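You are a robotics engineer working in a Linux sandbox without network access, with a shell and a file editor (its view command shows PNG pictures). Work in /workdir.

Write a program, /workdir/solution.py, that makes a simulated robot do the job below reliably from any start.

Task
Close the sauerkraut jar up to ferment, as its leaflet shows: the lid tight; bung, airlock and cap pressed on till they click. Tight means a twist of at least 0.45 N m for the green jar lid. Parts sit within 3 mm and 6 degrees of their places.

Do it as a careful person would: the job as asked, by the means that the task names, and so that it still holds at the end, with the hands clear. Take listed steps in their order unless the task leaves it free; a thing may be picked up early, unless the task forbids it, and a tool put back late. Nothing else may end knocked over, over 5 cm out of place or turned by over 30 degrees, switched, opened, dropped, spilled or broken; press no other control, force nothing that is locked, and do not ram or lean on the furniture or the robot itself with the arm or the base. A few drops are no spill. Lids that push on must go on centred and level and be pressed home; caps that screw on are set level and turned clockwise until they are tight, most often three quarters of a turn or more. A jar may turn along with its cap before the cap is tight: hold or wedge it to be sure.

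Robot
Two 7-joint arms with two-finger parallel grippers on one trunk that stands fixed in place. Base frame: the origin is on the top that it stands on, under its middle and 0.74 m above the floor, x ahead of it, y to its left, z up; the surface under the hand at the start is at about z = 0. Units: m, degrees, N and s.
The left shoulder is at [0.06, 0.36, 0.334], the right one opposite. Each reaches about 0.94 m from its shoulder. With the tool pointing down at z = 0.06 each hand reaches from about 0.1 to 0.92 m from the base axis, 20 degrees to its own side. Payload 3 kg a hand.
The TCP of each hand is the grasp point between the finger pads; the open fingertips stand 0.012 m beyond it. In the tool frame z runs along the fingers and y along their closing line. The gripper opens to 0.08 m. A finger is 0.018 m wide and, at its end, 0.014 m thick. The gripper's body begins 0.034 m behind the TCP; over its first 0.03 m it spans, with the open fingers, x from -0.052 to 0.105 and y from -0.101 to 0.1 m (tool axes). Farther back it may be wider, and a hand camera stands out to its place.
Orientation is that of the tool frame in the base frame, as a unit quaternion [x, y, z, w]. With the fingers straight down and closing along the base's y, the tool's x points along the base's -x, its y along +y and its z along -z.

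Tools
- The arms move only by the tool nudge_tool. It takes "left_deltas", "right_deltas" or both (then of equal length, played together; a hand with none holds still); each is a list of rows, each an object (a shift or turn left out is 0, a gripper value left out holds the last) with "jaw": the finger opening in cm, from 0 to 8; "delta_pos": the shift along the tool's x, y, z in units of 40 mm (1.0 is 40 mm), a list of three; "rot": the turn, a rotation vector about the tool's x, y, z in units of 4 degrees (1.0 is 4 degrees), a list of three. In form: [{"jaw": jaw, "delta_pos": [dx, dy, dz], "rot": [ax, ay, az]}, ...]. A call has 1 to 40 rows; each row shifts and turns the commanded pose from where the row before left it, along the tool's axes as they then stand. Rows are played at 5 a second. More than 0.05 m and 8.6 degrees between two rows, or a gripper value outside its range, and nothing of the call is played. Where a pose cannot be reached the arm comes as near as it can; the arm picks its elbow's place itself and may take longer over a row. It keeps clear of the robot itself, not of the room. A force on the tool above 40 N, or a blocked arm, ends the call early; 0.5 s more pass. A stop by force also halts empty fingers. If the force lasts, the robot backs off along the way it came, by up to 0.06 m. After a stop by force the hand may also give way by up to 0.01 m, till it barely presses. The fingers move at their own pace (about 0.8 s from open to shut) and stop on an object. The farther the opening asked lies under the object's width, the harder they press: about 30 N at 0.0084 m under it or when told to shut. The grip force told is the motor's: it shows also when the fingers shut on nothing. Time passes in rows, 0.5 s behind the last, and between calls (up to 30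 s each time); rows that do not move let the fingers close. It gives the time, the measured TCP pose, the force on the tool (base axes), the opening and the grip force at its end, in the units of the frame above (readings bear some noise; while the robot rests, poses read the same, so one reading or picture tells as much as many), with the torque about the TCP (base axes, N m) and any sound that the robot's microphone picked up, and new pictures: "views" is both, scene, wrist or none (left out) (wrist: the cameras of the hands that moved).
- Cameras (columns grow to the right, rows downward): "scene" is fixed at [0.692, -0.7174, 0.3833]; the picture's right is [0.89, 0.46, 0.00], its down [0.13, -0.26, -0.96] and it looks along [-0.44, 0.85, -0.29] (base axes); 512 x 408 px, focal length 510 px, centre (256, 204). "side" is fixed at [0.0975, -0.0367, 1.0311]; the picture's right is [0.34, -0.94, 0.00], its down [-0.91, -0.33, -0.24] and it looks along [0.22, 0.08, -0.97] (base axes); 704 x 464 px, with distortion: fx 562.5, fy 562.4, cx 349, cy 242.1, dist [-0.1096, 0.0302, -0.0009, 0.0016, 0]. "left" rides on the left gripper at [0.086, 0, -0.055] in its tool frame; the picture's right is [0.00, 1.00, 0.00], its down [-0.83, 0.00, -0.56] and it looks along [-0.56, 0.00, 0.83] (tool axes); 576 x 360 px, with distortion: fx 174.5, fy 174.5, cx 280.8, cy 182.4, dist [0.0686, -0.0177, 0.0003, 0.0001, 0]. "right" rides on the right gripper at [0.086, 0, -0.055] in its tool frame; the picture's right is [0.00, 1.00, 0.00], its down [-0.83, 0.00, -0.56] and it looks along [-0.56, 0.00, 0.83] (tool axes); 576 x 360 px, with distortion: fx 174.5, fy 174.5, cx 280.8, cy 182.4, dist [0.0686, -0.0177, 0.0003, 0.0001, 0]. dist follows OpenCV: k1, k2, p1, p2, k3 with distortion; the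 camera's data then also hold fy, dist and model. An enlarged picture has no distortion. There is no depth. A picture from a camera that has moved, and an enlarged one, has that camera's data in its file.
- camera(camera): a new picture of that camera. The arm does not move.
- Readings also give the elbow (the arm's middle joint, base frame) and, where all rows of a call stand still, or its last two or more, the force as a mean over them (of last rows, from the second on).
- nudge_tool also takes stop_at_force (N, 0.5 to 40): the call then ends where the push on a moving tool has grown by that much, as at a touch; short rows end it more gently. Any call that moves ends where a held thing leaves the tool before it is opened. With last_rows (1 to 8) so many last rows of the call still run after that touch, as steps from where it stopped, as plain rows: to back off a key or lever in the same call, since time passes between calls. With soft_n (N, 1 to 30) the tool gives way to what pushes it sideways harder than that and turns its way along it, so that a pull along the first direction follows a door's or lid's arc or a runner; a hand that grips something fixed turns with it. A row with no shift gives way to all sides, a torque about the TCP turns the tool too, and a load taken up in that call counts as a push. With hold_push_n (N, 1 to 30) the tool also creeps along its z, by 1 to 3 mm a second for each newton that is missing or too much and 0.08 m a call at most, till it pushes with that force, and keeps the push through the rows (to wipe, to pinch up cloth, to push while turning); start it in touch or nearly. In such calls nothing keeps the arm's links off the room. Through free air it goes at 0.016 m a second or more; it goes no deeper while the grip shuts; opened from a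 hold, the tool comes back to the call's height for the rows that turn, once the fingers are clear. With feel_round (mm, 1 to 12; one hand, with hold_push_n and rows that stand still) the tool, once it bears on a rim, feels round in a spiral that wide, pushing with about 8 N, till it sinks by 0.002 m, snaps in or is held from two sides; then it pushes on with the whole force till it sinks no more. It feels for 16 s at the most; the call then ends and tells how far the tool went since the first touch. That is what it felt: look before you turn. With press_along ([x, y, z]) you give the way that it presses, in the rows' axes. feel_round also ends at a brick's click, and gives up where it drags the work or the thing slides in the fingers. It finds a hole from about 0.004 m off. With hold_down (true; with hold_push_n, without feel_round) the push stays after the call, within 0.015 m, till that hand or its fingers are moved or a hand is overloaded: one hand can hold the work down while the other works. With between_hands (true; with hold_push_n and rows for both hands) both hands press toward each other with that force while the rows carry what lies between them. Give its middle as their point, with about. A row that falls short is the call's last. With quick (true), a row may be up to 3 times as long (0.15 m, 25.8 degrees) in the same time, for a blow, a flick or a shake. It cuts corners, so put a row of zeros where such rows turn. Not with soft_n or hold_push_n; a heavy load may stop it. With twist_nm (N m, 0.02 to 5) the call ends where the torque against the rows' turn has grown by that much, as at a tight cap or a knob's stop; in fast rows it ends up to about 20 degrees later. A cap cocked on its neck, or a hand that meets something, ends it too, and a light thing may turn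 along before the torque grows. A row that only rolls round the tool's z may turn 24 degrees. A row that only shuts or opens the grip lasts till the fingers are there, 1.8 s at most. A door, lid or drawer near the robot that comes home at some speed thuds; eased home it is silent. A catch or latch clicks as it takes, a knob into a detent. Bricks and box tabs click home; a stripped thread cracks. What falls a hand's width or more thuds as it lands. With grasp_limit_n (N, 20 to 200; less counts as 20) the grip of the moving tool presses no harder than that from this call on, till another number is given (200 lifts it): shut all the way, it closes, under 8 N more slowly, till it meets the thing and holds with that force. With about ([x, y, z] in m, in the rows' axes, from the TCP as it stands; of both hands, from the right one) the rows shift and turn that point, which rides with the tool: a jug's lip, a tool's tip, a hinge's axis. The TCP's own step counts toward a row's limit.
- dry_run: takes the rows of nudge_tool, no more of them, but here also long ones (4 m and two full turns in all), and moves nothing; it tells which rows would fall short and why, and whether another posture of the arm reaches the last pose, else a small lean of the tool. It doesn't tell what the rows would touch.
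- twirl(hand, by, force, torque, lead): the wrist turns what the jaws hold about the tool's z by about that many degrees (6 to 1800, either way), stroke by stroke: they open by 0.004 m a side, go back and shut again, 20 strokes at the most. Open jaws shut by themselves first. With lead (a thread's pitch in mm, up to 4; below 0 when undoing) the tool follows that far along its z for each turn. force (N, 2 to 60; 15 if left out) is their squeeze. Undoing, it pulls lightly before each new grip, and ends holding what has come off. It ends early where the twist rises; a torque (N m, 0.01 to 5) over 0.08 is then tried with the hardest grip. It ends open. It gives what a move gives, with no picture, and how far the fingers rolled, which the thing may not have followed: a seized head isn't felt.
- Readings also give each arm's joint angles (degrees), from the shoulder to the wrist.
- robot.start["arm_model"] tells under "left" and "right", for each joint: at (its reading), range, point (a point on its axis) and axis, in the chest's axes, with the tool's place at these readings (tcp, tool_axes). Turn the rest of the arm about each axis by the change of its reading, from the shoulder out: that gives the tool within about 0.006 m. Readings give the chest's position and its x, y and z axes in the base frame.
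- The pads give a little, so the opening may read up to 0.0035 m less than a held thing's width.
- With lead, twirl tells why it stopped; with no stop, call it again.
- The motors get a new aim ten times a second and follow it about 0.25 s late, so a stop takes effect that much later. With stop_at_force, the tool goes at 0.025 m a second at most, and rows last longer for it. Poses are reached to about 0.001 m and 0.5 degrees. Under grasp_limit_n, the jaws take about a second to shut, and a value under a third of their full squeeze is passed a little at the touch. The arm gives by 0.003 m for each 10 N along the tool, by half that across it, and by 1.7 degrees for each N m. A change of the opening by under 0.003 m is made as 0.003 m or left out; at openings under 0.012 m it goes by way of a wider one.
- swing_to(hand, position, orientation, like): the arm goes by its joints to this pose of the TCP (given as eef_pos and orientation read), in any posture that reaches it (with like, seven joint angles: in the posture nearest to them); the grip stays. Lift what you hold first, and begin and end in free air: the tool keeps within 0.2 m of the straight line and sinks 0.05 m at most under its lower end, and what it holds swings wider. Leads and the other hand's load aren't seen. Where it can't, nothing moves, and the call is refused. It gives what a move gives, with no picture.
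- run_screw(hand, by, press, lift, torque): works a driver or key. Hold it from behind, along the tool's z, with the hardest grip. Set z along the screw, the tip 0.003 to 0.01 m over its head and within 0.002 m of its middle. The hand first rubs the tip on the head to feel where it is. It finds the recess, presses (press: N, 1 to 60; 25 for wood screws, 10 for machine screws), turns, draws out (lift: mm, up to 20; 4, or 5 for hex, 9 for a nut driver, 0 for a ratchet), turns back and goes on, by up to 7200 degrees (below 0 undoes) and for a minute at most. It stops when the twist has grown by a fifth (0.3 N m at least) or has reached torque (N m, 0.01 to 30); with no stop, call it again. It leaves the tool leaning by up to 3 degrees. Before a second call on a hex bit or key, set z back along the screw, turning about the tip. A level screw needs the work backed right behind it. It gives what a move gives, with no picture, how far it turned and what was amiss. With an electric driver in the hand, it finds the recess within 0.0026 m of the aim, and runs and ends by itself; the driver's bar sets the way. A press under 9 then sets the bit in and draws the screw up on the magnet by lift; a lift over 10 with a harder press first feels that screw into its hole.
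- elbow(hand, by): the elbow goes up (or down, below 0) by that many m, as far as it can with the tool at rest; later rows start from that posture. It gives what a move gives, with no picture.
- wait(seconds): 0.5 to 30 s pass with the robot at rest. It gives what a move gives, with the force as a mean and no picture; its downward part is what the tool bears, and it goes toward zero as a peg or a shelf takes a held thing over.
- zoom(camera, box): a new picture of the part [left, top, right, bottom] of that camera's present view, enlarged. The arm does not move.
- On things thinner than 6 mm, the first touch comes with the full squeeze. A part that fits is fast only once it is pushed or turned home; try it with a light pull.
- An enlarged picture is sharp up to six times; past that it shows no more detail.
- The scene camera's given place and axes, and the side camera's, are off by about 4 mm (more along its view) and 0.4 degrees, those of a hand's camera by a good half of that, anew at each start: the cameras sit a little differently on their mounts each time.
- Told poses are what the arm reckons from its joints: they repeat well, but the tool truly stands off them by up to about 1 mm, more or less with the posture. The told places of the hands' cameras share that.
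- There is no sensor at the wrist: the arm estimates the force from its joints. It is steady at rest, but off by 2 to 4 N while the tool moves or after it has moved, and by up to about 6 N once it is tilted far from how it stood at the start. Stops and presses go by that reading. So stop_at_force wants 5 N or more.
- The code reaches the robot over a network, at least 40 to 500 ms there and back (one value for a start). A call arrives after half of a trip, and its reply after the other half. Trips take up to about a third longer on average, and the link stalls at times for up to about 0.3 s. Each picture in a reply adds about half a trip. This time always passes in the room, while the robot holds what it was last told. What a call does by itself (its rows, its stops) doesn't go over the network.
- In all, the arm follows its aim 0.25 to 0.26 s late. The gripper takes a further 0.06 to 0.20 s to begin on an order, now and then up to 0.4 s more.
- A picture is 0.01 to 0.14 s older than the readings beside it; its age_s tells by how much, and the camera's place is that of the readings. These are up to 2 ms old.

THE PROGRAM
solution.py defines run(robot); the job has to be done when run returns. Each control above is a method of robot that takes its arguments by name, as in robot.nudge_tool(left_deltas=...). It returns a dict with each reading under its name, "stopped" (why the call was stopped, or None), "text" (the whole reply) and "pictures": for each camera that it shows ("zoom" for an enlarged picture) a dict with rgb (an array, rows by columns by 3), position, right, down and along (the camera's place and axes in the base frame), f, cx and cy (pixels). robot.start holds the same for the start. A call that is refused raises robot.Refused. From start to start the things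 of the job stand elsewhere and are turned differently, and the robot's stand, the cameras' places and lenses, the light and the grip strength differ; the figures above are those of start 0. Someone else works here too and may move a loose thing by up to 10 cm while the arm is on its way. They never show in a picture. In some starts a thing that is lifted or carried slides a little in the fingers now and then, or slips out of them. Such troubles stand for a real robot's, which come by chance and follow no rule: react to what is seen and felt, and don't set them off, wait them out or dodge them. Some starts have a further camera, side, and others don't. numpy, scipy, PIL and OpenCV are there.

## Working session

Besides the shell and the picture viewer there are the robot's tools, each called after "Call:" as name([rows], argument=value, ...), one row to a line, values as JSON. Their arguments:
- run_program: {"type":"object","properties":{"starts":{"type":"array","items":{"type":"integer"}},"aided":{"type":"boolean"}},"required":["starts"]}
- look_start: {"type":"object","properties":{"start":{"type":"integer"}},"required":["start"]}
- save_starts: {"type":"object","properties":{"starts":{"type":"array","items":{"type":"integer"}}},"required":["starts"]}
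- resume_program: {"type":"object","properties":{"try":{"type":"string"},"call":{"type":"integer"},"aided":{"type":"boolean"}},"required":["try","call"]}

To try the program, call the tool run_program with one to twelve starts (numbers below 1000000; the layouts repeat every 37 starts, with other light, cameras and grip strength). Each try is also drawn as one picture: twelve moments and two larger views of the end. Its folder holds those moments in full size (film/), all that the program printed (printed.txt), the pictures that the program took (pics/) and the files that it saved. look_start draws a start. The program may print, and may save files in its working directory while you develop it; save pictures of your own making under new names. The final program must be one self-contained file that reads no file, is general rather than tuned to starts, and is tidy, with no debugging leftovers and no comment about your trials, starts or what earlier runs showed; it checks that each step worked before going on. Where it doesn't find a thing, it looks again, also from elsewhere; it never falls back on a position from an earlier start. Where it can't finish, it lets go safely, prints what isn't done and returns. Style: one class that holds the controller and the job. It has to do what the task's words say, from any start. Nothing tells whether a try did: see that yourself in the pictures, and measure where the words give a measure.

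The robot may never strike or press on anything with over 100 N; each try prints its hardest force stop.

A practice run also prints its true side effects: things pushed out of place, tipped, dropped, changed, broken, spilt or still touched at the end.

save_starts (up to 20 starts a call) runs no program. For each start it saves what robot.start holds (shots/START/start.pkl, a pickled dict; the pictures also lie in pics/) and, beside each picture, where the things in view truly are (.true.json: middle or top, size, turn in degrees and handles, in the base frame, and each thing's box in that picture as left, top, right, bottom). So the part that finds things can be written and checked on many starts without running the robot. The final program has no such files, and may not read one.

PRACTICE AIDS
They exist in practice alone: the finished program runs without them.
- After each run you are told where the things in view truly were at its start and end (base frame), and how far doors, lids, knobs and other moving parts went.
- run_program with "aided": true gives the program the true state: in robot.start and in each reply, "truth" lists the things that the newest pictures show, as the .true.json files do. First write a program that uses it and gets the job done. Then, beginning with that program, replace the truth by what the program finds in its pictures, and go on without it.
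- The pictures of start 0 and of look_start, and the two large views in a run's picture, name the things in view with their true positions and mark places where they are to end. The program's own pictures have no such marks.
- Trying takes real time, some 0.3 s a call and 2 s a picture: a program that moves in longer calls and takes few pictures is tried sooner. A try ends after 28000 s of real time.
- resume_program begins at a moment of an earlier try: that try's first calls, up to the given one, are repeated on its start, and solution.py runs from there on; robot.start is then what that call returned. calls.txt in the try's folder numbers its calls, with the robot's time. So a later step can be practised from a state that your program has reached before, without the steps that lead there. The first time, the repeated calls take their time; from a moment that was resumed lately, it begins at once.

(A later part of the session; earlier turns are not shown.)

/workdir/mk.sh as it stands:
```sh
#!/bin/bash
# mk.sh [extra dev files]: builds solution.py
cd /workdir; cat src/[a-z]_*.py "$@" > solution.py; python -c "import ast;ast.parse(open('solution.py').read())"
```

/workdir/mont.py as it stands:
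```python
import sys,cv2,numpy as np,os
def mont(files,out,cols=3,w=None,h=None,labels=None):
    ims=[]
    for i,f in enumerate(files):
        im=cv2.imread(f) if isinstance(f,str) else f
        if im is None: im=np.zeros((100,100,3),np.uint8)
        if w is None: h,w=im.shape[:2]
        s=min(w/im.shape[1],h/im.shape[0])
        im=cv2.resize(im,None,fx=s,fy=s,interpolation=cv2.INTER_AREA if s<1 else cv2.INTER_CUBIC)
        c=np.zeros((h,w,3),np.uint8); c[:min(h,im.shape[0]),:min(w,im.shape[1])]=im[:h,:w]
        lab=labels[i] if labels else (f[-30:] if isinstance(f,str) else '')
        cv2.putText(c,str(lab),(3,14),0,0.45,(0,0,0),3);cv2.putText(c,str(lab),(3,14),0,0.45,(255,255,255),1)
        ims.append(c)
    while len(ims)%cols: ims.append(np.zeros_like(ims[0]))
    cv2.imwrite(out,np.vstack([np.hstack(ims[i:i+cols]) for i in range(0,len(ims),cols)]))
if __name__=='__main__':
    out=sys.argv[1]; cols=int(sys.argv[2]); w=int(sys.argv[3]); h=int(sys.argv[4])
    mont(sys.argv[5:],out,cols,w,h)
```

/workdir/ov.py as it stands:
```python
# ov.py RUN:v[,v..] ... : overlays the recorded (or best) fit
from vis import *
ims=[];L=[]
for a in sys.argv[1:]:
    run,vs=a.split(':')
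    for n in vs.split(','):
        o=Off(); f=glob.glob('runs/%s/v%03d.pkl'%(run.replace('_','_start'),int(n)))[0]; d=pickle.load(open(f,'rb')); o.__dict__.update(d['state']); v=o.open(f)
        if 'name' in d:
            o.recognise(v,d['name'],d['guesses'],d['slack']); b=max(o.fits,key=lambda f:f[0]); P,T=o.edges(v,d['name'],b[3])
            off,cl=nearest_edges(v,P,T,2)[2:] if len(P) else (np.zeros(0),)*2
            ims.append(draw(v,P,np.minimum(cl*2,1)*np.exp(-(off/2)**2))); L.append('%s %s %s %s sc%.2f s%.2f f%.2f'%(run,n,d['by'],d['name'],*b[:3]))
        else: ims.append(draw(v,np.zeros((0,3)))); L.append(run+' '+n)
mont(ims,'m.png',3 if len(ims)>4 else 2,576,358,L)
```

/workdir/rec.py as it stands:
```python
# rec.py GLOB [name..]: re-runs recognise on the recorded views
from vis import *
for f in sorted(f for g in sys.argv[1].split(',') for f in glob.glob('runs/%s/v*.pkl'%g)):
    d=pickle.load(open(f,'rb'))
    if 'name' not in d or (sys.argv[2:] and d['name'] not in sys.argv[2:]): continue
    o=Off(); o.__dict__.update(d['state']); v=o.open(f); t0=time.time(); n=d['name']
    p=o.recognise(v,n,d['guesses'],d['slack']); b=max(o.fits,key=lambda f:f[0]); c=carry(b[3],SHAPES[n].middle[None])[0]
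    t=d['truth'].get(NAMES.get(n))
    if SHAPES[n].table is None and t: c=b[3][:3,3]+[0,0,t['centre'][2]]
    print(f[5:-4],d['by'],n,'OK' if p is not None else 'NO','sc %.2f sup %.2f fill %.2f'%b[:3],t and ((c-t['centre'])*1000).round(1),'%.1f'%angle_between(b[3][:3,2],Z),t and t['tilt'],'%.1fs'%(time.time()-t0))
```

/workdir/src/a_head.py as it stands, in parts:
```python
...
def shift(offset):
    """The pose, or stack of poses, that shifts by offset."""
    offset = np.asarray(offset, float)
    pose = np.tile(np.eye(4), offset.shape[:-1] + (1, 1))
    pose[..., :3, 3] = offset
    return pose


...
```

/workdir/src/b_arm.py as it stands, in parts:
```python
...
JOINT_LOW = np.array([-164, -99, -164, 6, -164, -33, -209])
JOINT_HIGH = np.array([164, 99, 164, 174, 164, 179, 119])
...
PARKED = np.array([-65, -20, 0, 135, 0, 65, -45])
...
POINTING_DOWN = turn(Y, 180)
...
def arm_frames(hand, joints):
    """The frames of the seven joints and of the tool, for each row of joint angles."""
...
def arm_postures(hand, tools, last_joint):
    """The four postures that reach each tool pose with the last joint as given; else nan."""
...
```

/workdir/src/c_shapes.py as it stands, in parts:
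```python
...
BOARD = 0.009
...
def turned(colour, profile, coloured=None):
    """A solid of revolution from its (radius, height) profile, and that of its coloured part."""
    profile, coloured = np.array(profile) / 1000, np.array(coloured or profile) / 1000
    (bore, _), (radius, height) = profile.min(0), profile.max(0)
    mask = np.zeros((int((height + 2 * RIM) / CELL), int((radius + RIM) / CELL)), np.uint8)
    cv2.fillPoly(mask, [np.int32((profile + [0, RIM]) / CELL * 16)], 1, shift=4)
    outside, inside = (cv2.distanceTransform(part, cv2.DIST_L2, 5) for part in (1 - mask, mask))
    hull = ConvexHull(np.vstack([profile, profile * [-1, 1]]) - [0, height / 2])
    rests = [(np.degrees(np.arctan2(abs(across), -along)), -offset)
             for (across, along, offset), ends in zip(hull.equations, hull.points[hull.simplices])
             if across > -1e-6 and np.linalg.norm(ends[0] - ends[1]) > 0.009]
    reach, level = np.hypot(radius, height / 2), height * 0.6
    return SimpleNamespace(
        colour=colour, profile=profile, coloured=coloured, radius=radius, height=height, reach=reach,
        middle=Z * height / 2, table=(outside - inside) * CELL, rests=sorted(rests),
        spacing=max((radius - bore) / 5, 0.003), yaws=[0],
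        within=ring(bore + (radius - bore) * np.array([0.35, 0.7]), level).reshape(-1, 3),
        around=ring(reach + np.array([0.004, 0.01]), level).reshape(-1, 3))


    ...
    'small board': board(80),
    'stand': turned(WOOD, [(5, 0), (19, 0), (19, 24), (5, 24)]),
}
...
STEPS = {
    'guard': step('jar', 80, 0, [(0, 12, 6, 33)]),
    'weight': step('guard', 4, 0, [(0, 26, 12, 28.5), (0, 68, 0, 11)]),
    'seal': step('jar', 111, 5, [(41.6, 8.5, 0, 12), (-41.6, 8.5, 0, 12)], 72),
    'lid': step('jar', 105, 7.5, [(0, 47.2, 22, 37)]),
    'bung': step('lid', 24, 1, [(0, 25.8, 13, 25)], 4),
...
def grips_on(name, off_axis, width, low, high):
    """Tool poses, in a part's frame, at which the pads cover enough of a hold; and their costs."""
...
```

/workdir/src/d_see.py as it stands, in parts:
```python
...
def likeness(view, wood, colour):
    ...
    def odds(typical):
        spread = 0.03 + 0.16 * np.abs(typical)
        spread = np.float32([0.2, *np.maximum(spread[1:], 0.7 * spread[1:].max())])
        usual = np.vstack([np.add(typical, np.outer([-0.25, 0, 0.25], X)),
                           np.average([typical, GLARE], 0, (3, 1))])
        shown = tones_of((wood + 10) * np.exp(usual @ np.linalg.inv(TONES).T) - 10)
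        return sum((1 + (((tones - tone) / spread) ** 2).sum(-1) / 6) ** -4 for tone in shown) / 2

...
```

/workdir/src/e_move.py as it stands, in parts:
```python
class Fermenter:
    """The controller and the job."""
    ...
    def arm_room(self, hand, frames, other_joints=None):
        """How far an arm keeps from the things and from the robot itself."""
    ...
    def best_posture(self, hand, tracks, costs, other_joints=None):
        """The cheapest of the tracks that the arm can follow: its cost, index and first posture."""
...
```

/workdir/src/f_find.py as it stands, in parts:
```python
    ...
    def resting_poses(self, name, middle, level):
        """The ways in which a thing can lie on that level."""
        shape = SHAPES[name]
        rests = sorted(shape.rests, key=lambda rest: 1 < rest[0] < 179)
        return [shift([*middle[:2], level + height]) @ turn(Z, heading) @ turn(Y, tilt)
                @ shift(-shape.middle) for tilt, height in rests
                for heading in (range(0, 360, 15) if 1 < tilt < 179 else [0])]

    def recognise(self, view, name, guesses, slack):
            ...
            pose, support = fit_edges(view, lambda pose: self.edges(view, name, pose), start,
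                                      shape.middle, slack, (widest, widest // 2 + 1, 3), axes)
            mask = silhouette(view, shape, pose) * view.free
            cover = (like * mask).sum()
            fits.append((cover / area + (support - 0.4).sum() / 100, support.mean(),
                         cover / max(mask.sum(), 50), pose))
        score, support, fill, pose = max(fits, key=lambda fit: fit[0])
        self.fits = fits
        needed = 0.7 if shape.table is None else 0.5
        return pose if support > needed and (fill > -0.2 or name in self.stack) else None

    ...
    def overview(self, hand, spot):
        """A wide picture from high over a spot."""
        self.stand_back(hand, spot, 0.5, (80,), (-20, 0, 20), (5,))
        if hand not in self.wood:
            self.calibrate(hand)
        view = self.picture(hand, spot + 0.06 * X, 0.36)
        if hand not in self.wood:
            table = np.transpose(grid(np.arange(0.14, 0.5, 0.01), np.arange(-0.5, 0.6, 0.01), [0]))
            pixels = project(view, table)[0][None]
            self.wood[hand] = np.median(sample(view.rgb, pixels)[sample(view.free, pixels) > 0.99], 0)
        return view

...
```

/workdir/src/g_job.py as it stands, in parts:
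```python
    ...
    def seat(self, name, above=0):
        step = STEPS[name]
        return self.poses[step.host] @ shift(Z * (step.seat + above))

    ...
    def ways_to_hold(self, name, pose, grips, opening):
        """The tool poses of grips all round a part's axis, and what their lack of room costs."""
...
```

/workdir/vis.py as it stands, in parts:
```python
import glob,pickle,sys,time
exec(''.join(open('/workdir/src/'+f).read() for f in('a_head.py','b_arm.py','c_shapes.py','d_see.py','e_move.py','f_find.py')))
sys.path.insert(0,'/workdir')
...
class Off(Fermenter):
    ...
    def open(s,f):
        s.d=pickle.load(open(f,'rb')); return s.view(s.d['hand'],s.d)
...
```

View /workdir/m.png

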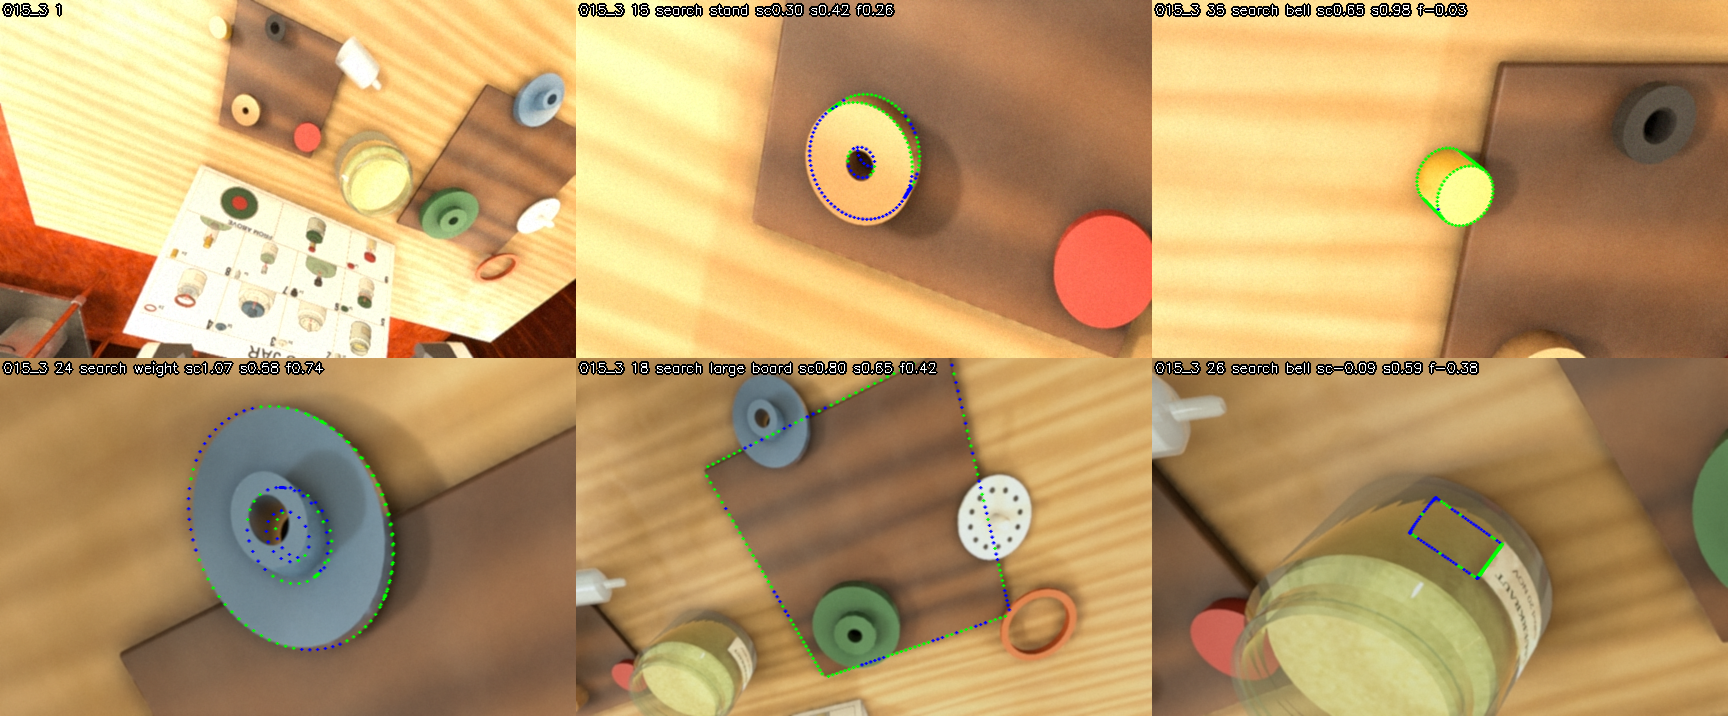

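```bash
cd /workdir; python - <<'E'
s=open('src/c_shapes.py').read()
s=s.replace("[(5, 0), (19, 0), (19, 24), (5, 24)]","[(4.8, 0), (20, 0), (20, 24), (4.8, 24)]")
s=s.replace('''    reach, level =''','''    rests.sort(key=lambda rest: (1 < rest[0] < 179, rest[0]))
    if radius > height:
        rests.append((np.degrees(np.arcsin(BOARD / radius)), height / 2))
    reach, level =''').replace("rests=sorted(rests)","rests=rests")
open('src/c_shapes.py','w').write(s)
s=open('src/d_see.py').read()
s=s.replace("np.outer([-0.25, 0, 0.25], X)","np.outer([-0.3, 0, 0.3, 0.55], X)")
open('src/d_see.py','w').write(s)
s=open('src/f_find.py').read()
s=s.replace('''        rests = sorted(shape.rests, key=lambda rest: 1 < rest[0] < 179)
''','').replace('''for tilt, height in rests
                for heading in (range(0, 360, 15) if 1 < tilt < 179 else [0])]''','''for tilt, height in shape.rests
                for heading in np.arange(0, 360, 15 / max(np.sin(np.radians(tilt)), 0.01))]''')
s=s.replace('''        needed = 0.7 if shape.table is None else 0.5
        return pose if support > needed and (fill > -0.2 or name in self.stack) else None''','''        return pose if support + (0.5 if name in self.stack else fill) / 3 > 0.7 else None''')
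s=s.replace("(80,), (-20, 0, 20), (5,))","(80,), (-20, 0, 20), (20,))")
open('src/f_find.py','w').write(s)
E
python rec.py '015*' weight bell stand seal guard cap| cut -c1-110; ./mk.sh dev/log.py
```

```text
015_start15/v006 search guard NO sc 0.13 sup 0.37 fill 0.29 [ 161.3 -360.5  -11.5] 137.9 0 0.4s
015_start15/v007 search weight NO sc 0.24 sup 0.37 fill 0.42 [ 120.2 -236.8   14.6] 90.1 0 0.7s
015_start15/v008 search cap OK sc 1.56 sup 0.99 fill 0.87 [ 0.4  2.  -0.6] 1.7 0 0.4s
015_start15/v009 search bell OK sc 1.48 sup 0.99 fill 0.83 [0.4 1.8 0.5] 0.9 0 0.4s
015_start15/v018 search seal OK sc 1.48 sup 0.86 fill 0.52 [ 0.8  0.1 -1.5] 0.4 0 0.1s
015_start15/v019 search guard OK sc 1.56 sup 0.95 fill 0.82 [ 0.1  0.1 -0.3] 0.1 0 0.4s
015_start15/v020 search weight OK sc 1.46 sup 0.77 fill 0.75 [ 0.2 -0.2 -0.2] 0.6 0 0.8s
015_start15/v027 search stand NO sc -0.20 sup 0.25 fill 0.04 None 0.0 None 0.1s
015_start15/v030 inspect guard OK sc 1.39 sup 0.83 fill 0.77 [ 0.5  0.3 -0.2] 0.3 0 0.5s
015_start15/v031 take guard OK sc 1.44 sup 0.91 fill 0.74 [ 0.2  0.2 -0.4] 0.2 0 0.1s
015_start3/v009 search guard NO sc 0.04 sup 0.37 fill 0.09 [ -74.9 -462.    -2.8] 134.6 12 0.4s
015_start3/v010 search guard NO sc -0.43 sup 0.35 fill -0.82 [  62.6 -335.4   -3.4] 136.7 12 0.4s
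015_start3/v011 search weight NO sc 0.35 sup 0.50 fill 0.49 [  60.1 -278.9   16.2] 87.6 14 0.6s
015_start3/v012 search cap OK sc 1.51 sup 0.92 fill 0.85 [0.1 0.2 0.2] 1.6 0 0.4s
015_start3/v015 search stand OK sc 0.98 sup 0.90 fill 0.16 None 0.1 None 0.1s
015_start3/v022 search seal OK sc 1.55 sup 0.94 fill 0.45 [ 0.1 -1.3 -2.8] 6.7 7 0.1s
015_start3/v023 search guard OK sc 1.38 sup 0.80 fill 0.81 [-1.4 -1.5  0.5] 11.2 12 0.4s
015_start3/v024 search weight OK sc 1.07 sup 0.58 fill 0.75 [ 1.1 -0.8 -1.8] 9.4 14 0.8s
015_start3/v025 search bell NO sc 0.11 sup 0.45 fill 0.04 [ 68.9 272.   -2.7] 86.8 0 0.4s
015_start3/v026 search bell NO sc -0.06 sup 0.59 fill -0.35 [ 76.  291.6  -3.4] 90.1 0 0.5s
015_start3/v035 search bell OK sc 1.23 sup 0.98 fill 0.57 [ 0.1 -1.2  2.8] 0.4 0 0.7s
```

Call:
run_program(starts=[15,3], aided=true)

```text
start 15: the program ran to its end; ended at 286 s after 161 calls; force stops 0; side effects: none; picture: runs/016_start15/film.png
truly, at the start (base frame, m): sauerkraut jar middle [0.347, 0.014, 0.059], turned 92.0 degrees; cabbage guard middle [0.255, 0.278, 0.027], turned 151.0 degrees; stoneware weight middle [0.305, 0.163, 0.024], turned -90.0 degrees; jar seal middle [0.46, 0.302, 0.015], turned 85.0 degrees; airlock bell middle [0.306, -0.098, 0.018], turned -109.0 degrees; green jar lid middle [0.43, 0.165, 0.028], turned -90.0 degrees; rubber bung middle [0.375, -0.195, 0.022], turned 24.0 degrees; airlock body middle [0.427, -0.078, 0.018], turned -151.0 degrees; airlock cap middle [0.291, -0.218, 0.016], turned -12.0 degrees; fermenting jar leaflet middle [0.625, 0.052, 0.133], turned -90.0 degrees; airlock board middle [0.363, -0.213, 0.017], turned -77.0 degrees; jar parts board middle [0.37, 0.225, 0.005], turned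 -90.0 degrees
truly, at the end (base frame, m): sauerkraut jar middle [0.35, 0.012, 0.059], turned 88.0 degrees; cabbage guard middle [0.344, 0.009, 0.097], turned 123.0 degrees; stoneware weight middle [0.344, 0.01, 0.098], turned -68.0 degrees; jar seal middle [0.35, 0.012, 0.117], turned 19.0 degrees; airlock bell middle [0.306, -0.098, 0.018], turned -109.0 degrees; green jar lid middle [0.35, 0.012, 0.127], turned -57.0 degrees; rubber bung middle [0.375, -0.194, 0.022], turned 13.0 degrees; airlock body middle [0.427, -0.078, 0.018], turned -151.0 degrees; airlock cap middle [0.291, -0.218, 0.016], turned -12.0 degrees; airlock board middle [0.363, -0.213, 0.017], turned -77.0 degrees; fermenting jar leaflet middle [0.625, 0.052, 0.133], turned -90.0 degrees; jar parts board middle [0.37, 0.225, 0.005], turned -90.0 degrees
FAILED Trouble('the fingers did not close on the bung')

start 3: the program ran to its end; ended at 115 s after 80 calls; force stops 0; side effects: kraut weight is still touched; picture: runs/016_start3/film.png
truly, at the start (base frame, m): sauerkraut jar middle [0.411, -0.015, 0.059], turned 161.0 degrees; cabbage guard middle [0.384, 0.36, 0.025], turned 83.0 degrees; stoneware weight middle [0.234, 0.184, 0.022], turned 102.0 degrees; jar seal middle [0.515, 0.379, 0.011], turned -23.0 degrees; airlock bell middle [0.316, -0.283, 0.018], turned -165.0 degrees; green jar lid middle [0.438, 0.176, 0.028], turned -4.0 degrees; rubber bung middle [0.292, -0.215, 0.022], turned 138.0 degrees; airlock body middle [0.292, -0.086, 0.021], turned 132.0 degrees; airlock cap middle [0.401, -0.129, 0.016], turned 103.0 degrees; fermenting jar leaflet middle [0.622, -0.087, 0.133], turned -95.0 degrees; jar parts board middle [0.368, 0.225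, 0.005], turned -90.0 degrees; airlock board middle [0.355, -0.19, 0.017], turned -90.0 degrees
truly, at the end (base frame, m): sauerkraut jar middle [0.411, -0.015, 0.059], turned 161.0 degrees; cabbage guard middle [0.409, -0.015, 0.098], turned 29.0 degrees; stoneware weight middle [0.233, 0.184, 0.092], turned 102.0 degrees; jar seal middle [0.515, 0.379, 0.011], turned -23.0 degrees; airlock bell middle [0.316, -0.283, 0.018], turned -165.0 degrees; green jar lid middle [0.438, 0.176, 0.028], turned -4.0 degrees; rubber bung middle [0.292, -0.215, 0.022], turned 138.0 degrees; airlock body middle [0.292, -0.086, 0.021], turned 132.0 degrees; airlock cap middle [0.401, -0.129, 0.016], turned 103.0 degrees; jar parts board middle [0.368, 0.225, 0.005], turned -90.0 degrees; airlock board middle [0.355, -0.19, 0.017], turned -90.0 degrees
FAILED Trouble('the left arm did not swing: it found no way there; nothing moved')
```

```bash
cd /workdir; grep -v -e '^  ' -e search runs/016_start15/log.txt | cut -c1-200; echo; grep -v -e '^  ' -e search runs/016_start3/log.txt | cut -c1-200; tail -3 runs/016_start3/calls.txt | cut -c1-400
```

```text
[34 35] === add guard
[39 49] v25 inspect guard OK sc 1.43 sup 0.87 fill 0.76 at [254.8 277.4  26.9] tilt 0.3 err [-0.2 -0.6 -0.1] 0 0.5s
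[39 49] take guard left tcp [ 0.   0.  26.9] tilt 30 open 0.024 [  90.8  -49.2  -88.   165.7  -49.9   70.5 -136. ]
[43 57] v26 take guard OK sc 1.42 sup 0.88 fill 0.75 at [254.7 277.7  26.7] tilt 0.3 err [-0.3 -0.3 -0.3] 0 0.1s
[48 67] held 0.0112 38.2
[51 72] v27 check_load guard OK sc 1.09 sup 0.88 fill 0.63 at [347.6  14.3 164.1] tilt 0.4 err [-0.4 -0.7  0.1] 0 0.1s
[51 72]   in hand moved [0.6 0.4 0. ] [-0.1 -0.1  0. ]
[52 72] v28 check_host jar OK sc 1.67 sup 0.78 fill 0.63 at [346.6  13.6  59.2] tilt 0.0 err [-0.4 -0.4  0.2] 0 0.1s
[55 83]    nudge_tool left {'stop_at_force': 6} stopped in row 31 (left hand): the force on the tool changed by as much as was asked; the commanded pose now lies on the row's line, as far along as the
[55 83] * set on 0.1
[58 88] === add weight
[61 92] v29 inspect weight OK sc 1.29 sup 0.83 fill 0.51 at [304.7 162.3  23.6] tilt 0.4 err [-0.3 -0.7 -0.4] 0 0.8s
[61 92] take weight left tcp [ 0.   0.  25.2] tilt -30 open 0.038 [ 46.9   4.2  -4.8 151.4  -7.9  54.   -8. ]
[66 103] v30 take weight OK sc 1.64 sup 0.93 fill 0.72 at [305.4 163.2  23.7] tilt 0.3 err [ 0.4  0.2 -0.3] 0 0.1s
[69 110]    nudge_tool left {'stop_at_force': 7} stopped in row 9 (left hand): the force on the tool changed by as much as was asked; the commanded pose now lies on the row's line, as far along as the
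[71 114] held 0.0255 37.8
[75 118] v31 check_load weight OK sc 0.57 sup 0.87 fill 0.04 at [347.8  13.5 159.9] tilt 0.4 err [ 0.8  0.5 -0.1] 1 0.1s
[75 118]   in hand moved [-1.8  0.4  1.1] [0.1 0.3 0. ]
[76 118] v32 check_host guard OK sc -0.25 sup 0.97 fill -0.62 at [347.3  14.7  97.8] tilt 0.0 err [ 0.3  0.7 -0.2] 0 0.1s
[79 129]    nudge_tool left {'stop_at_force': 6} stopped in row 28 (left hand): the force on the tool changed by as much as was asked; the commanded pose now lies on the row's line, as far along as th
[79 129] * set on -0.1
[82 133] === add seal
[85 137] v33 inspect seal OK sc 1.45 sup 0.92 fill 0.40 at [460.8 302.1  14.1] tilt 0.2 err [ 0.8  0.1 -0.9] 0 0.3s
[85 137] take seal left tcp [28.1 30.7 14. ] tilt 0 open 0.0205 [  7.9   9.5  -3.9 150.5   1.6  20.2 -40. ]
[88 141] v34 take seal OK sc 1.30 sup 0.94 fill 0.21 at [460.6 301.8  14.5] tilt 0.2 err [ 0.6 -0.2 -0.5] 0 0.1s
[93 152] held 0.0078 37.7
[97 156] v35 check_load seal OK sc 0.63 sup 0.89 fill -0.11 at [347.8  13.5 152.7] tilt 0.7 err [-0.2 -1.5 -0.3] 1 0.1s
[97 156]   in hand moved [-1.   0.8  0.4] [-0.7  0.1 -0. ]
[98 156] v36 check_host jar OK sc 0.16 sup 0.75 fill -0.78 at [347.4  12.8  58.7] tilt 0.2 err [ 0.4 -1.2 -0.3] 0 0.1s
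[101 162]    nudge_tool left {'stop_at_force': 6} stopped in row 6 (left hand): the force on the tool changed by as much as was asked; the commanded pose now lies on the row's line, as far along as th
[101 162] * set on 6.3
[107 175]    nudge_tool left {'stop_at_force': 6} stopped in row 17 (left hand): the force on the tool changed by as much as was asked; the commanded pose now lies on the row's line, as far along as t
[108 178]    nudge_tool left {'hold_push_n': 12} None [] F [0.  3.  9.9] T [0.09, 0.06, 0.08] at [348.2  12.7 135.6]
[108 178] * press 12: 0.9
[109 180]    nudge_tool left {'hold_push_n': 20} None [] F [-2.1  4.9 17.4] T [0.15, 0.12, 0.11] at [348.2  12.6 135.1]
[109 180] * press 20: 0.4
[110 183]    nudge_tool left {'hold_push_n': 27} None [] F [-4.4  7.4 25.6] T [0.16, 0.17, 0.03] at [348.2  12.6 135.1]
[110 183] * press 27: 0.4
[112 186] === add lid
[115 190] v37 inspect lid OK sc 1.49 sup 0.88 fill 0.59 at [430.6 164.5  27.5] tilt 0.1 err [ 0.6 -0.5 -0.5] 0 0.8s
[115 190] take lid left tcp [ 0.   0.  34.4] tilt 0 open 0.0592 [ 38.    4.5  -9.8 152.9   1.7  22.6 -48. ]
[118 195] v38 take lid OK sc 1.46 sup 0.91 fill 0.53 at [430.6 164.8  27.4] tilt 0.1 err [ 0.6 -0.2 -0.6] 0 0.1s
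[123 206] held 0.0462 37.6
[127 212] v39 check_load lid OK sc 0.54 sup 0.88 fill -0.12 at [347.7  13.6 169. ] tilt 0.9 err [ 0.7 -0.4 -0. ] 1 0.1s
[127 212]   in hand moved [0.3 0.3 1. ] [0.6 0.1 0. ]
[128 212] v40 check_host jar OK sc -0.34 sup 0.82 fill -0.89 at [347.9  13.1  59.4] tilt 0.2 err [ 0.9 -0.9  0.4] 0 0.1s
[131 219]    nudge_tool left {'stop_at_force': 6} stopped in row 11 (left hand): the force on the tool changed by as much as was asked; the commanded pose now lies on the row's line, as far along as t
[131 219] * set on 7.1
[132 227]    nudge_tool left {'hold_push_n': 14, 'twist_nm': 0.3} None [] F [ 1.2  6.6 12.3] T [-0.19, 0.18, -0.08] at [349.5  13.2 145.5]
[132 227] * screw 158 4.7
[138 244]    nudge_tool left {'hold_push_n': 14, 'twist_nm': 0.3} None [] F [-0.2  5.7 15.4] T [0.11, 0.38, 0.06] at [349.5  12.2 142.6]
[138 244] * screw 324 1.8
[144 253]    nudge_tool left {'hold_push_n': 14, 'twist_nm': 0.3} stopped in row 3 (left hand): the torque grew by the amount asked; the commanded pose is now the measured one [] F [1.9 2.4 1.4] T [-0
[144 253] * screw 332 1.8
[147 257] === add bung
[153 269] v41 inspect bung OK sc 1.88 sup 0.93 fill 0.78 at [ 374.5 -195.    22.9] tilt 0.4 err [-0.5 -0.   0.9] 0 1.0s
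[153 269] take bung right tcp [ 0. -0. 28.] tilt -30 open 0.0378 [ 26.7   7.3  -5.2 146.4  20.3  54.4  16. ]
[156 276] v42 take bung OK sc 1.68 sup 0.90 fill 0.69 at [ 375.3 -194.8   22.9] tilt 0.3 err [0.3 0.2 0.9] 0 0.1s
[161 285] Traceback (most recent call last):
<run_path>.Fermenter.Trouble: the fingers did not close on the bung


[31 27] === add guard
[34 32] v22 inspect guard OK sc 1.36 sup 0.76 fill 0.83 at [383.4 359.8  25.5] tilt 11.6 err [-0.6 -0.2  0.5] 12 0.5s
[34 32] take guard left tcp [-0.  -0.  28.9] tilt -30 open 0.024 [ -3.3   6.6  -3.6 148.3  17.1  58.4  -8. ]
[37 37] v23 take guard OK sc 1.55 sup 0.90 fill 0.87 at [383.2 359.9  25.4] tilt 11.6 err [-0.8 -0.1  0.4] 12 0.1s
[42 46] held 0.0112 32.8
[45 50] v24 check_load guard OK sc 0.77 sup 0.91 fill 0.61 at [411.4 -13.  163.7] tilt 0.3 err [ 0.4 -0.  -0.3] 0 0.1s
[45 50]   in hand moved [-0.7  0.3  0.2] [ 0. -0.  0.]
[46 50] v25 check_host jar OK sc -0.06 sup 0.76 fill -0.58 at [410.4 -15.1  59.3] tilt 0.1 err [-0.6 -0.1  0.3] 0 0.1s
[49 60]    nudge_tool left {'stop_at_force': 6} stopped in row 31 (left hand): the force on the tool changed by as much as was asked; the commanded pose now lies on the row's line, as far along as the
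[49 60] * set on -0.0
[52 64] === add weight
[58 76] v26 inspect weight NO sc 0.31 sup 0.39 fill 0.30 at [291.4 -85.5  39.1] tilt 90.1 err [  57.4 -269.5   17.1] 14 0.8s
[70 96] v29 inspect weight OK sc 1.53 sup 0.85 fill 0.75 at [232.8 183.7  21.2] tilt 13.0 err [-1.2 -0.3 -0.8] 14 0.9s
[70 96] take weight left tcp [ 0. -0. 24.] tilt 0 open 0.038 [ 94.3   2.4 -21.2 164.6 128.6 -15.  -56. ]
[74 105] v30 take weight OK sc 1.56 sup 0.91 fill 0.68 at [233.9 183.7  22.2] tilt 14.2 err [-0.1 -0.3  0.2] 14 0.1s
[79 114] held 0.0251 33.0
[80 114] Traceback (most recent call last):
Refused: it found no way there; nothing moved

During handling of the above exception, another exception occurred:

Traceback (most recent call last):
<run_path>.Fermenter.Trouble: the left arm did not swing: it found no way there; nothing moved

77 111.0 s nudge_tool
78 112.2 s nudge_tool
79 114.5 s nudge_tool
```

```bash
cd /workdir; ls runs/016_start15/*.pkl | grep /s; python - <<'E'
from vis import *
d=pickle.load(open(glob.glob('runs/016_start3/s*fail.pkl')[0],'rb')); print(d['reading']['text']); print(d['reading'].keys())
E
python ov.py 016_15:42,39,35,31
```

```text
runs/016_start15/s034_add_guard.pkl
runs/016_start15/s039_take_guard.pkl
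runs/016_start15/s058_add_weight.pkl
runs/016_start15/s061_take_weight.pkl
runs/016_start15/s082_add_seal.pkl
runs/016_start15/s085_take_seal.pkl
runs/016_start15/s112_add_lid.pkl
runs/016_start15/s115_take_lid.pkl
runs/016_start15/s147_add_bung.pkl
runs/016_start15/s153_take_bung.pkl
runs/016_start15/s161_fail.pkl
clock: 114.5
left_eef_pos: [0.2304, 0.1838, 0.1016]
left_orientation: [-0.009, 0.992, -0.001, 0.124]
left_ft_force: [-1.4, 0.8, -2.6]
left_torque: [-0.26, -0.1, -0.05]
left_opening: 0.0251
left_grip_force: 33.0
left_joint angles: [119.1, 2.7, -43.7, 166.2, 124.5, -14.5, -49.3]
left_elbow: [0.0739, 0.267, 0.6471]
right_eef_pos: [0.2472, -0.7591, 0.3646]
right_orientation: [0.173, 0.985, -0.001, 0.0]
right_ft_force: [0.1, 1.3, -1.9]
right_torque: [-0.04, -0.12, 0.03]
right_opening: 0.0799
right_grip_force: 0.1
right_joint angles: [-65.0, -19.9, 0.1, 135.0, 0.0, 64.9, -45.0]
right_elbow: [0.047, -0.3329, 0.659]
left joints allow a turn about the tool's z of: [160.0, -210.0]
chest position: [0.0, -0.0001, 0.3339]
chest axes: [[1.0, 0.0, 0.0], [0.0, 1.0, 0.0], [0.0, 0.0, 1.0]]
dict_keys(['stopped', 'text', 'clock', 'left_eef_pos', 'left_orientation', 'left_ft_force', 'left_torque', 'left_opening', 'left_grip_force', 'left_joint angles', 'left_elbow', 'right_eef_pos', 'right_orientation', 'right_ft_force', 'right_torque', 'right_opening', 'right_grip_force', 'right_joint angles', 'right_elbow', "left joints allow a turn about the tool's z of", 'chest position', 'chest axes', 'truth'])
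```

View /workdir/m.png

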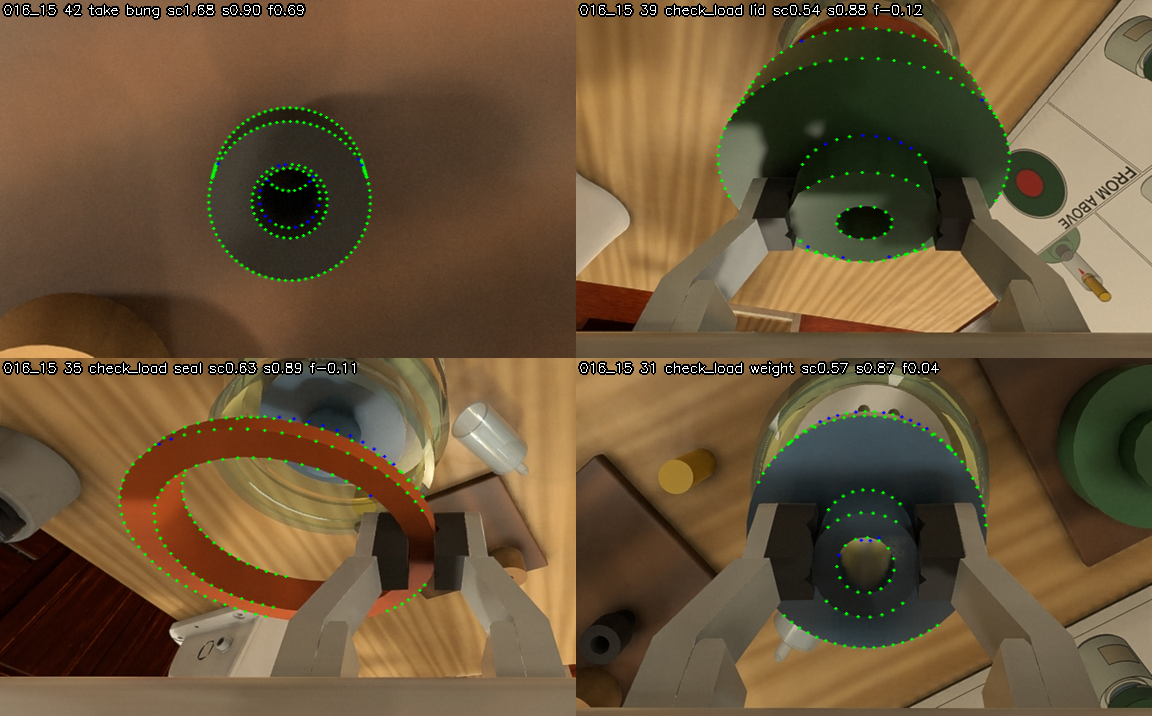

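```bash
cd /workdir; cat >> vis.py <<'E'
class Snap(Fermenter):
    def __init__(s,f):
        d=pickle.load(open(glob.glob(f)[0],'rb')); Fermenter.__init__(s,SimpleNamespace(start=dict(d['reading'],pictures=d['lens']))); s.__dict__.update(d)
E
sed -i "s/for f in('a_head.py','b_arm.py','c_shapes.py','d_see.py','e_move.py','f_find.py')/for f in sorted(os.listdir('\/workdir\/src'))/; s/^import glob,pickle,sys,time/import glob,pickle,sys,time,os/" vis.py
cat > t15.py <<'E'
from vis import *
for f,name,hand in(('runs/016_start15/s*take_weight.pkl','weight','left'),('runs/016_start15/s*take_bung.pkl','bung','right'),('runs/016_start15/s*take_guard.pkl','guard','left')):
    o=Snap(f); hold=STEPS[name].holds[0]; grips,tilts,costs=grips_on(name,*hold)
    puts,pc=o.ways_to_hold(name,o.seat(name,STEPS[name].loose),grips,hold[1]+.005); takes,tc=o.ways_to_hold(name,o.poses[name],grips,hold[1]+.012)
    tot=costs+tc.min(1)+pc.min(1)/3
    for t in(-30,-15,0,15,30):
        b=np.where(tilts==t,tot,np.inf).argmin()
        r=[]
        for tr,c in((shift([Z*.07,Z*0])@takes[b][:,None],tc[b]),(shift([Z*.06,Z*0])@puts[b][:,None],pc[b]/3)):
            try:
                x=o.best_posture(hand,tr,c,PARKED); r+=['%.2f'%x[0],x[2].round(),'room %.3f'%o.arm_room(hand,arm_frames(hand,x[2]),PARKED)[0]]
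            except o.Trouble: r+=['none']
        print(name,t,grips[b][:3,3]*1000,'%.2f %.2f %.2f'%(costs[b],tc[b].min(),pc[b].min()),*r)
E
python t15.py
```

```text
weight -30 [ 0.    0.   25.21] 1.98 0.15 0.39 4.06 [-77.  50.  79. 164. -46.  36. -80.] room 0.084 0.96 [  40.   10.    4.  130.   20.   65. -152.] room 0.145
weight -15 [ 0.    0.   25.21] 2.01 0.15 0.32 3.96 [ -63.   49.   87.  157.  -58.   60. -128.] room 0.108 1.03 [  57.    6.   -8.  136.    6.   53. -168.] room 0.145
weight 0 [ 0.    0.   24.04] 0.49 0.14 0.32 5.59 [-72.  89.  85. 164. -94.  88. -40.] room 0.086 3.10 [-41.  29.  88. 144. -44.  44. -56.] room 0.145
weight 15 [ 0.    0.   25.21] 2.01 0.15 0.32 3.82 [-39. -34.  91. 159.  46.  48. -48.] room 0.048 1.53 [ 42.   6.   9. 136.  -5.  53.  -8.] room 0.145
weight 30 [ 0.    0.   25.21] 1.98 0.15 0.39 1.90 [ 47.   4.  -5. 151.  -8.  54.  -8.] room 0.108 1.52 [ 53.  11.   3. 129. -19.  67. -24.] room 0.145
bung -30 [ 0.  0. 28.] 2.38 0.12 0.73 1.99 [  -7.    8.   27.  147.   15.   53. -160.] room 0.125 1.85 [  41.   11.    6.  120.   11.   77. -160.] room 0.145
bung -15 [ 0.  0. 27.] 2.45 0.12 0.80 2.33 [  39.    2.  -12.  154.    4.   39. -176.] room 0.116 1.95 [  37.    4.   14.  130.    3.   61. -168.] room 0.145
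bung 0 [ 0.  0. 26.] 0.87 0.12 0.67 4.65 [-74.  51.  86. 157. -76.  52. -32.] room 0.055 2.64 [-32. -25.  84. 139.  34.  49. -40.] room 0.092
bung 15 [ 0.  0. 27.] 2.45 0.12 0.80 1.57 [ 65.   0. -35. 157. -19.  34. -32.] room 0.103 0.96 [ 48.   4.   4. 129.  -0.  62.   0.] room 0.145
bung 30 [ 0.  0. 28.] 2.38 0.12 0.73 1.08 [ 27.   7.  -5. 146.  20.  54.  16.] room 0.125 1.06 [ 43.  13.  12. 117.  -9.  80.  -8.] room 0.145
guard -30 [ 0.    0.   26.93] 1.89 0.14 0.24 3.86 [  91.  -49.  -88.  166.  -50.   71. -136.] room 0.078 1.10 [  53.   14.   -7.  125.   11.   71. -168.] room 0.145
guard -15 [ 0.    0.   26.93] 1.95 0.13 0.16 5.06 [ 53.   5.  -2. 162. 142. -23. -32.] room 0.022 0.89 [  36.    5.   12.  138.   10.   50. -152.] room 0.145
guard 0 [ 0.    0.   26.93] 0.46 0.12 0.15 none 3.05 [-41.  31.  88. 144. -46.  45. -80.] room 0.145
guard 15 [ 0.    0.   26.93] 1.95 0.13 0.16 5.30 [ -22.    5.   17.  162. -144.  -22. -144.] room 0.022 1.54 [ 52.   6.   0. 136.  -7.  52. -16.] room 0.145
guard 30 [ 0.    0.   28.86] 1.93 0.12 0.38 4.09 [-38. -44.  86. 168.  43.  63. -48.] room 0.026 1.67 [ 72.  10. -15. 131. -21.  63. -32.] room 0.143
```

```bash
cd /workdir; cat > t16.py <<'E'
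from vis import *
tool=shift([0.347,0.014,0.11])@POINTING_DOWN
j7=np.arange(-200,113,8.)
for z in(0.17,0.11):
    tool[2,3]=z
    J=arm_postures('left',tool[None],j7)
    ok=((J>JOINT_LOW)&(J<JOINT_HIGH)).all(-1)
    for i,k in zip(*np.nonzero(ok)):
        if k in(0,2): print(z,k,J[i,k].round())
E
python t16.py
```

```text
0.17 2 [140.  82. -95. 140.  81.  87.   0.]
0.17 2 [142.  49. -90. 142.  62.  59.   8.]
0.17 2 [142.  34. -89. 143.  49.  48.  16.]
0.17 2 [142.  23. -89. 145.  37.  41.  24.]
0.17 2 [143.  15. -90. 146.  25.  37.  32.]
0.17 2 [144.   8. -92. 146.  14.  35.  40.]
0.17 2 [ 156.    2. -105.  147.    3.   34.   48.]
0.17 2 [-46.   4.  96. 147.  -8.  34.  56.]
0.17 2 [-42.  11.  91. 146. -19.  35.  64.]
0.17 2 [-42.  18.  89. 145. -30.  38.  72.]
0.17 2 [-41.  27.  89. 144. -42.  43.  80.]
0.17 2 [-41.  39.  89. 143. -54.  52.  88.]
0.17 2 [-41.  59.  91. 141. -68.  67.  96.]
0.11 2 [138.  72. -84. 140.  83.  72.   0.]
0.11 2 [131.  41. -75. 142.  62.  45.   8.]
0.11 2 [125.  28. -68. 144.  49.  35.  16.]
0.11 2 [116.  20. -61. 145.  37.  30.  24.]
0.11 2 [105.  15. -50. 146.  26.  27.  32.]
0.11 2 [ 87.  11. -34. 147.  14.  25.  40.]
0.11 2 [ 60.   9.  -9. 147.   3.  24.  48.]
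0.11 2 [ 29.   9.  20. 147.  -8.  24.  56.]
0.11 2 [  5.  12.  42. 147. -19.  26.  64.]
0.11 2 [ -9.  17.  55. 146. -30.  28.  72.]
0.11 2 [-19.  23.  64. 145. -42.  32.  80.]
0.11 2 [-27.  33.  71. 143. -54.  39.  88.]
0.11 2 [-33.  49.  78. 141. -69.  52.  96.]
```

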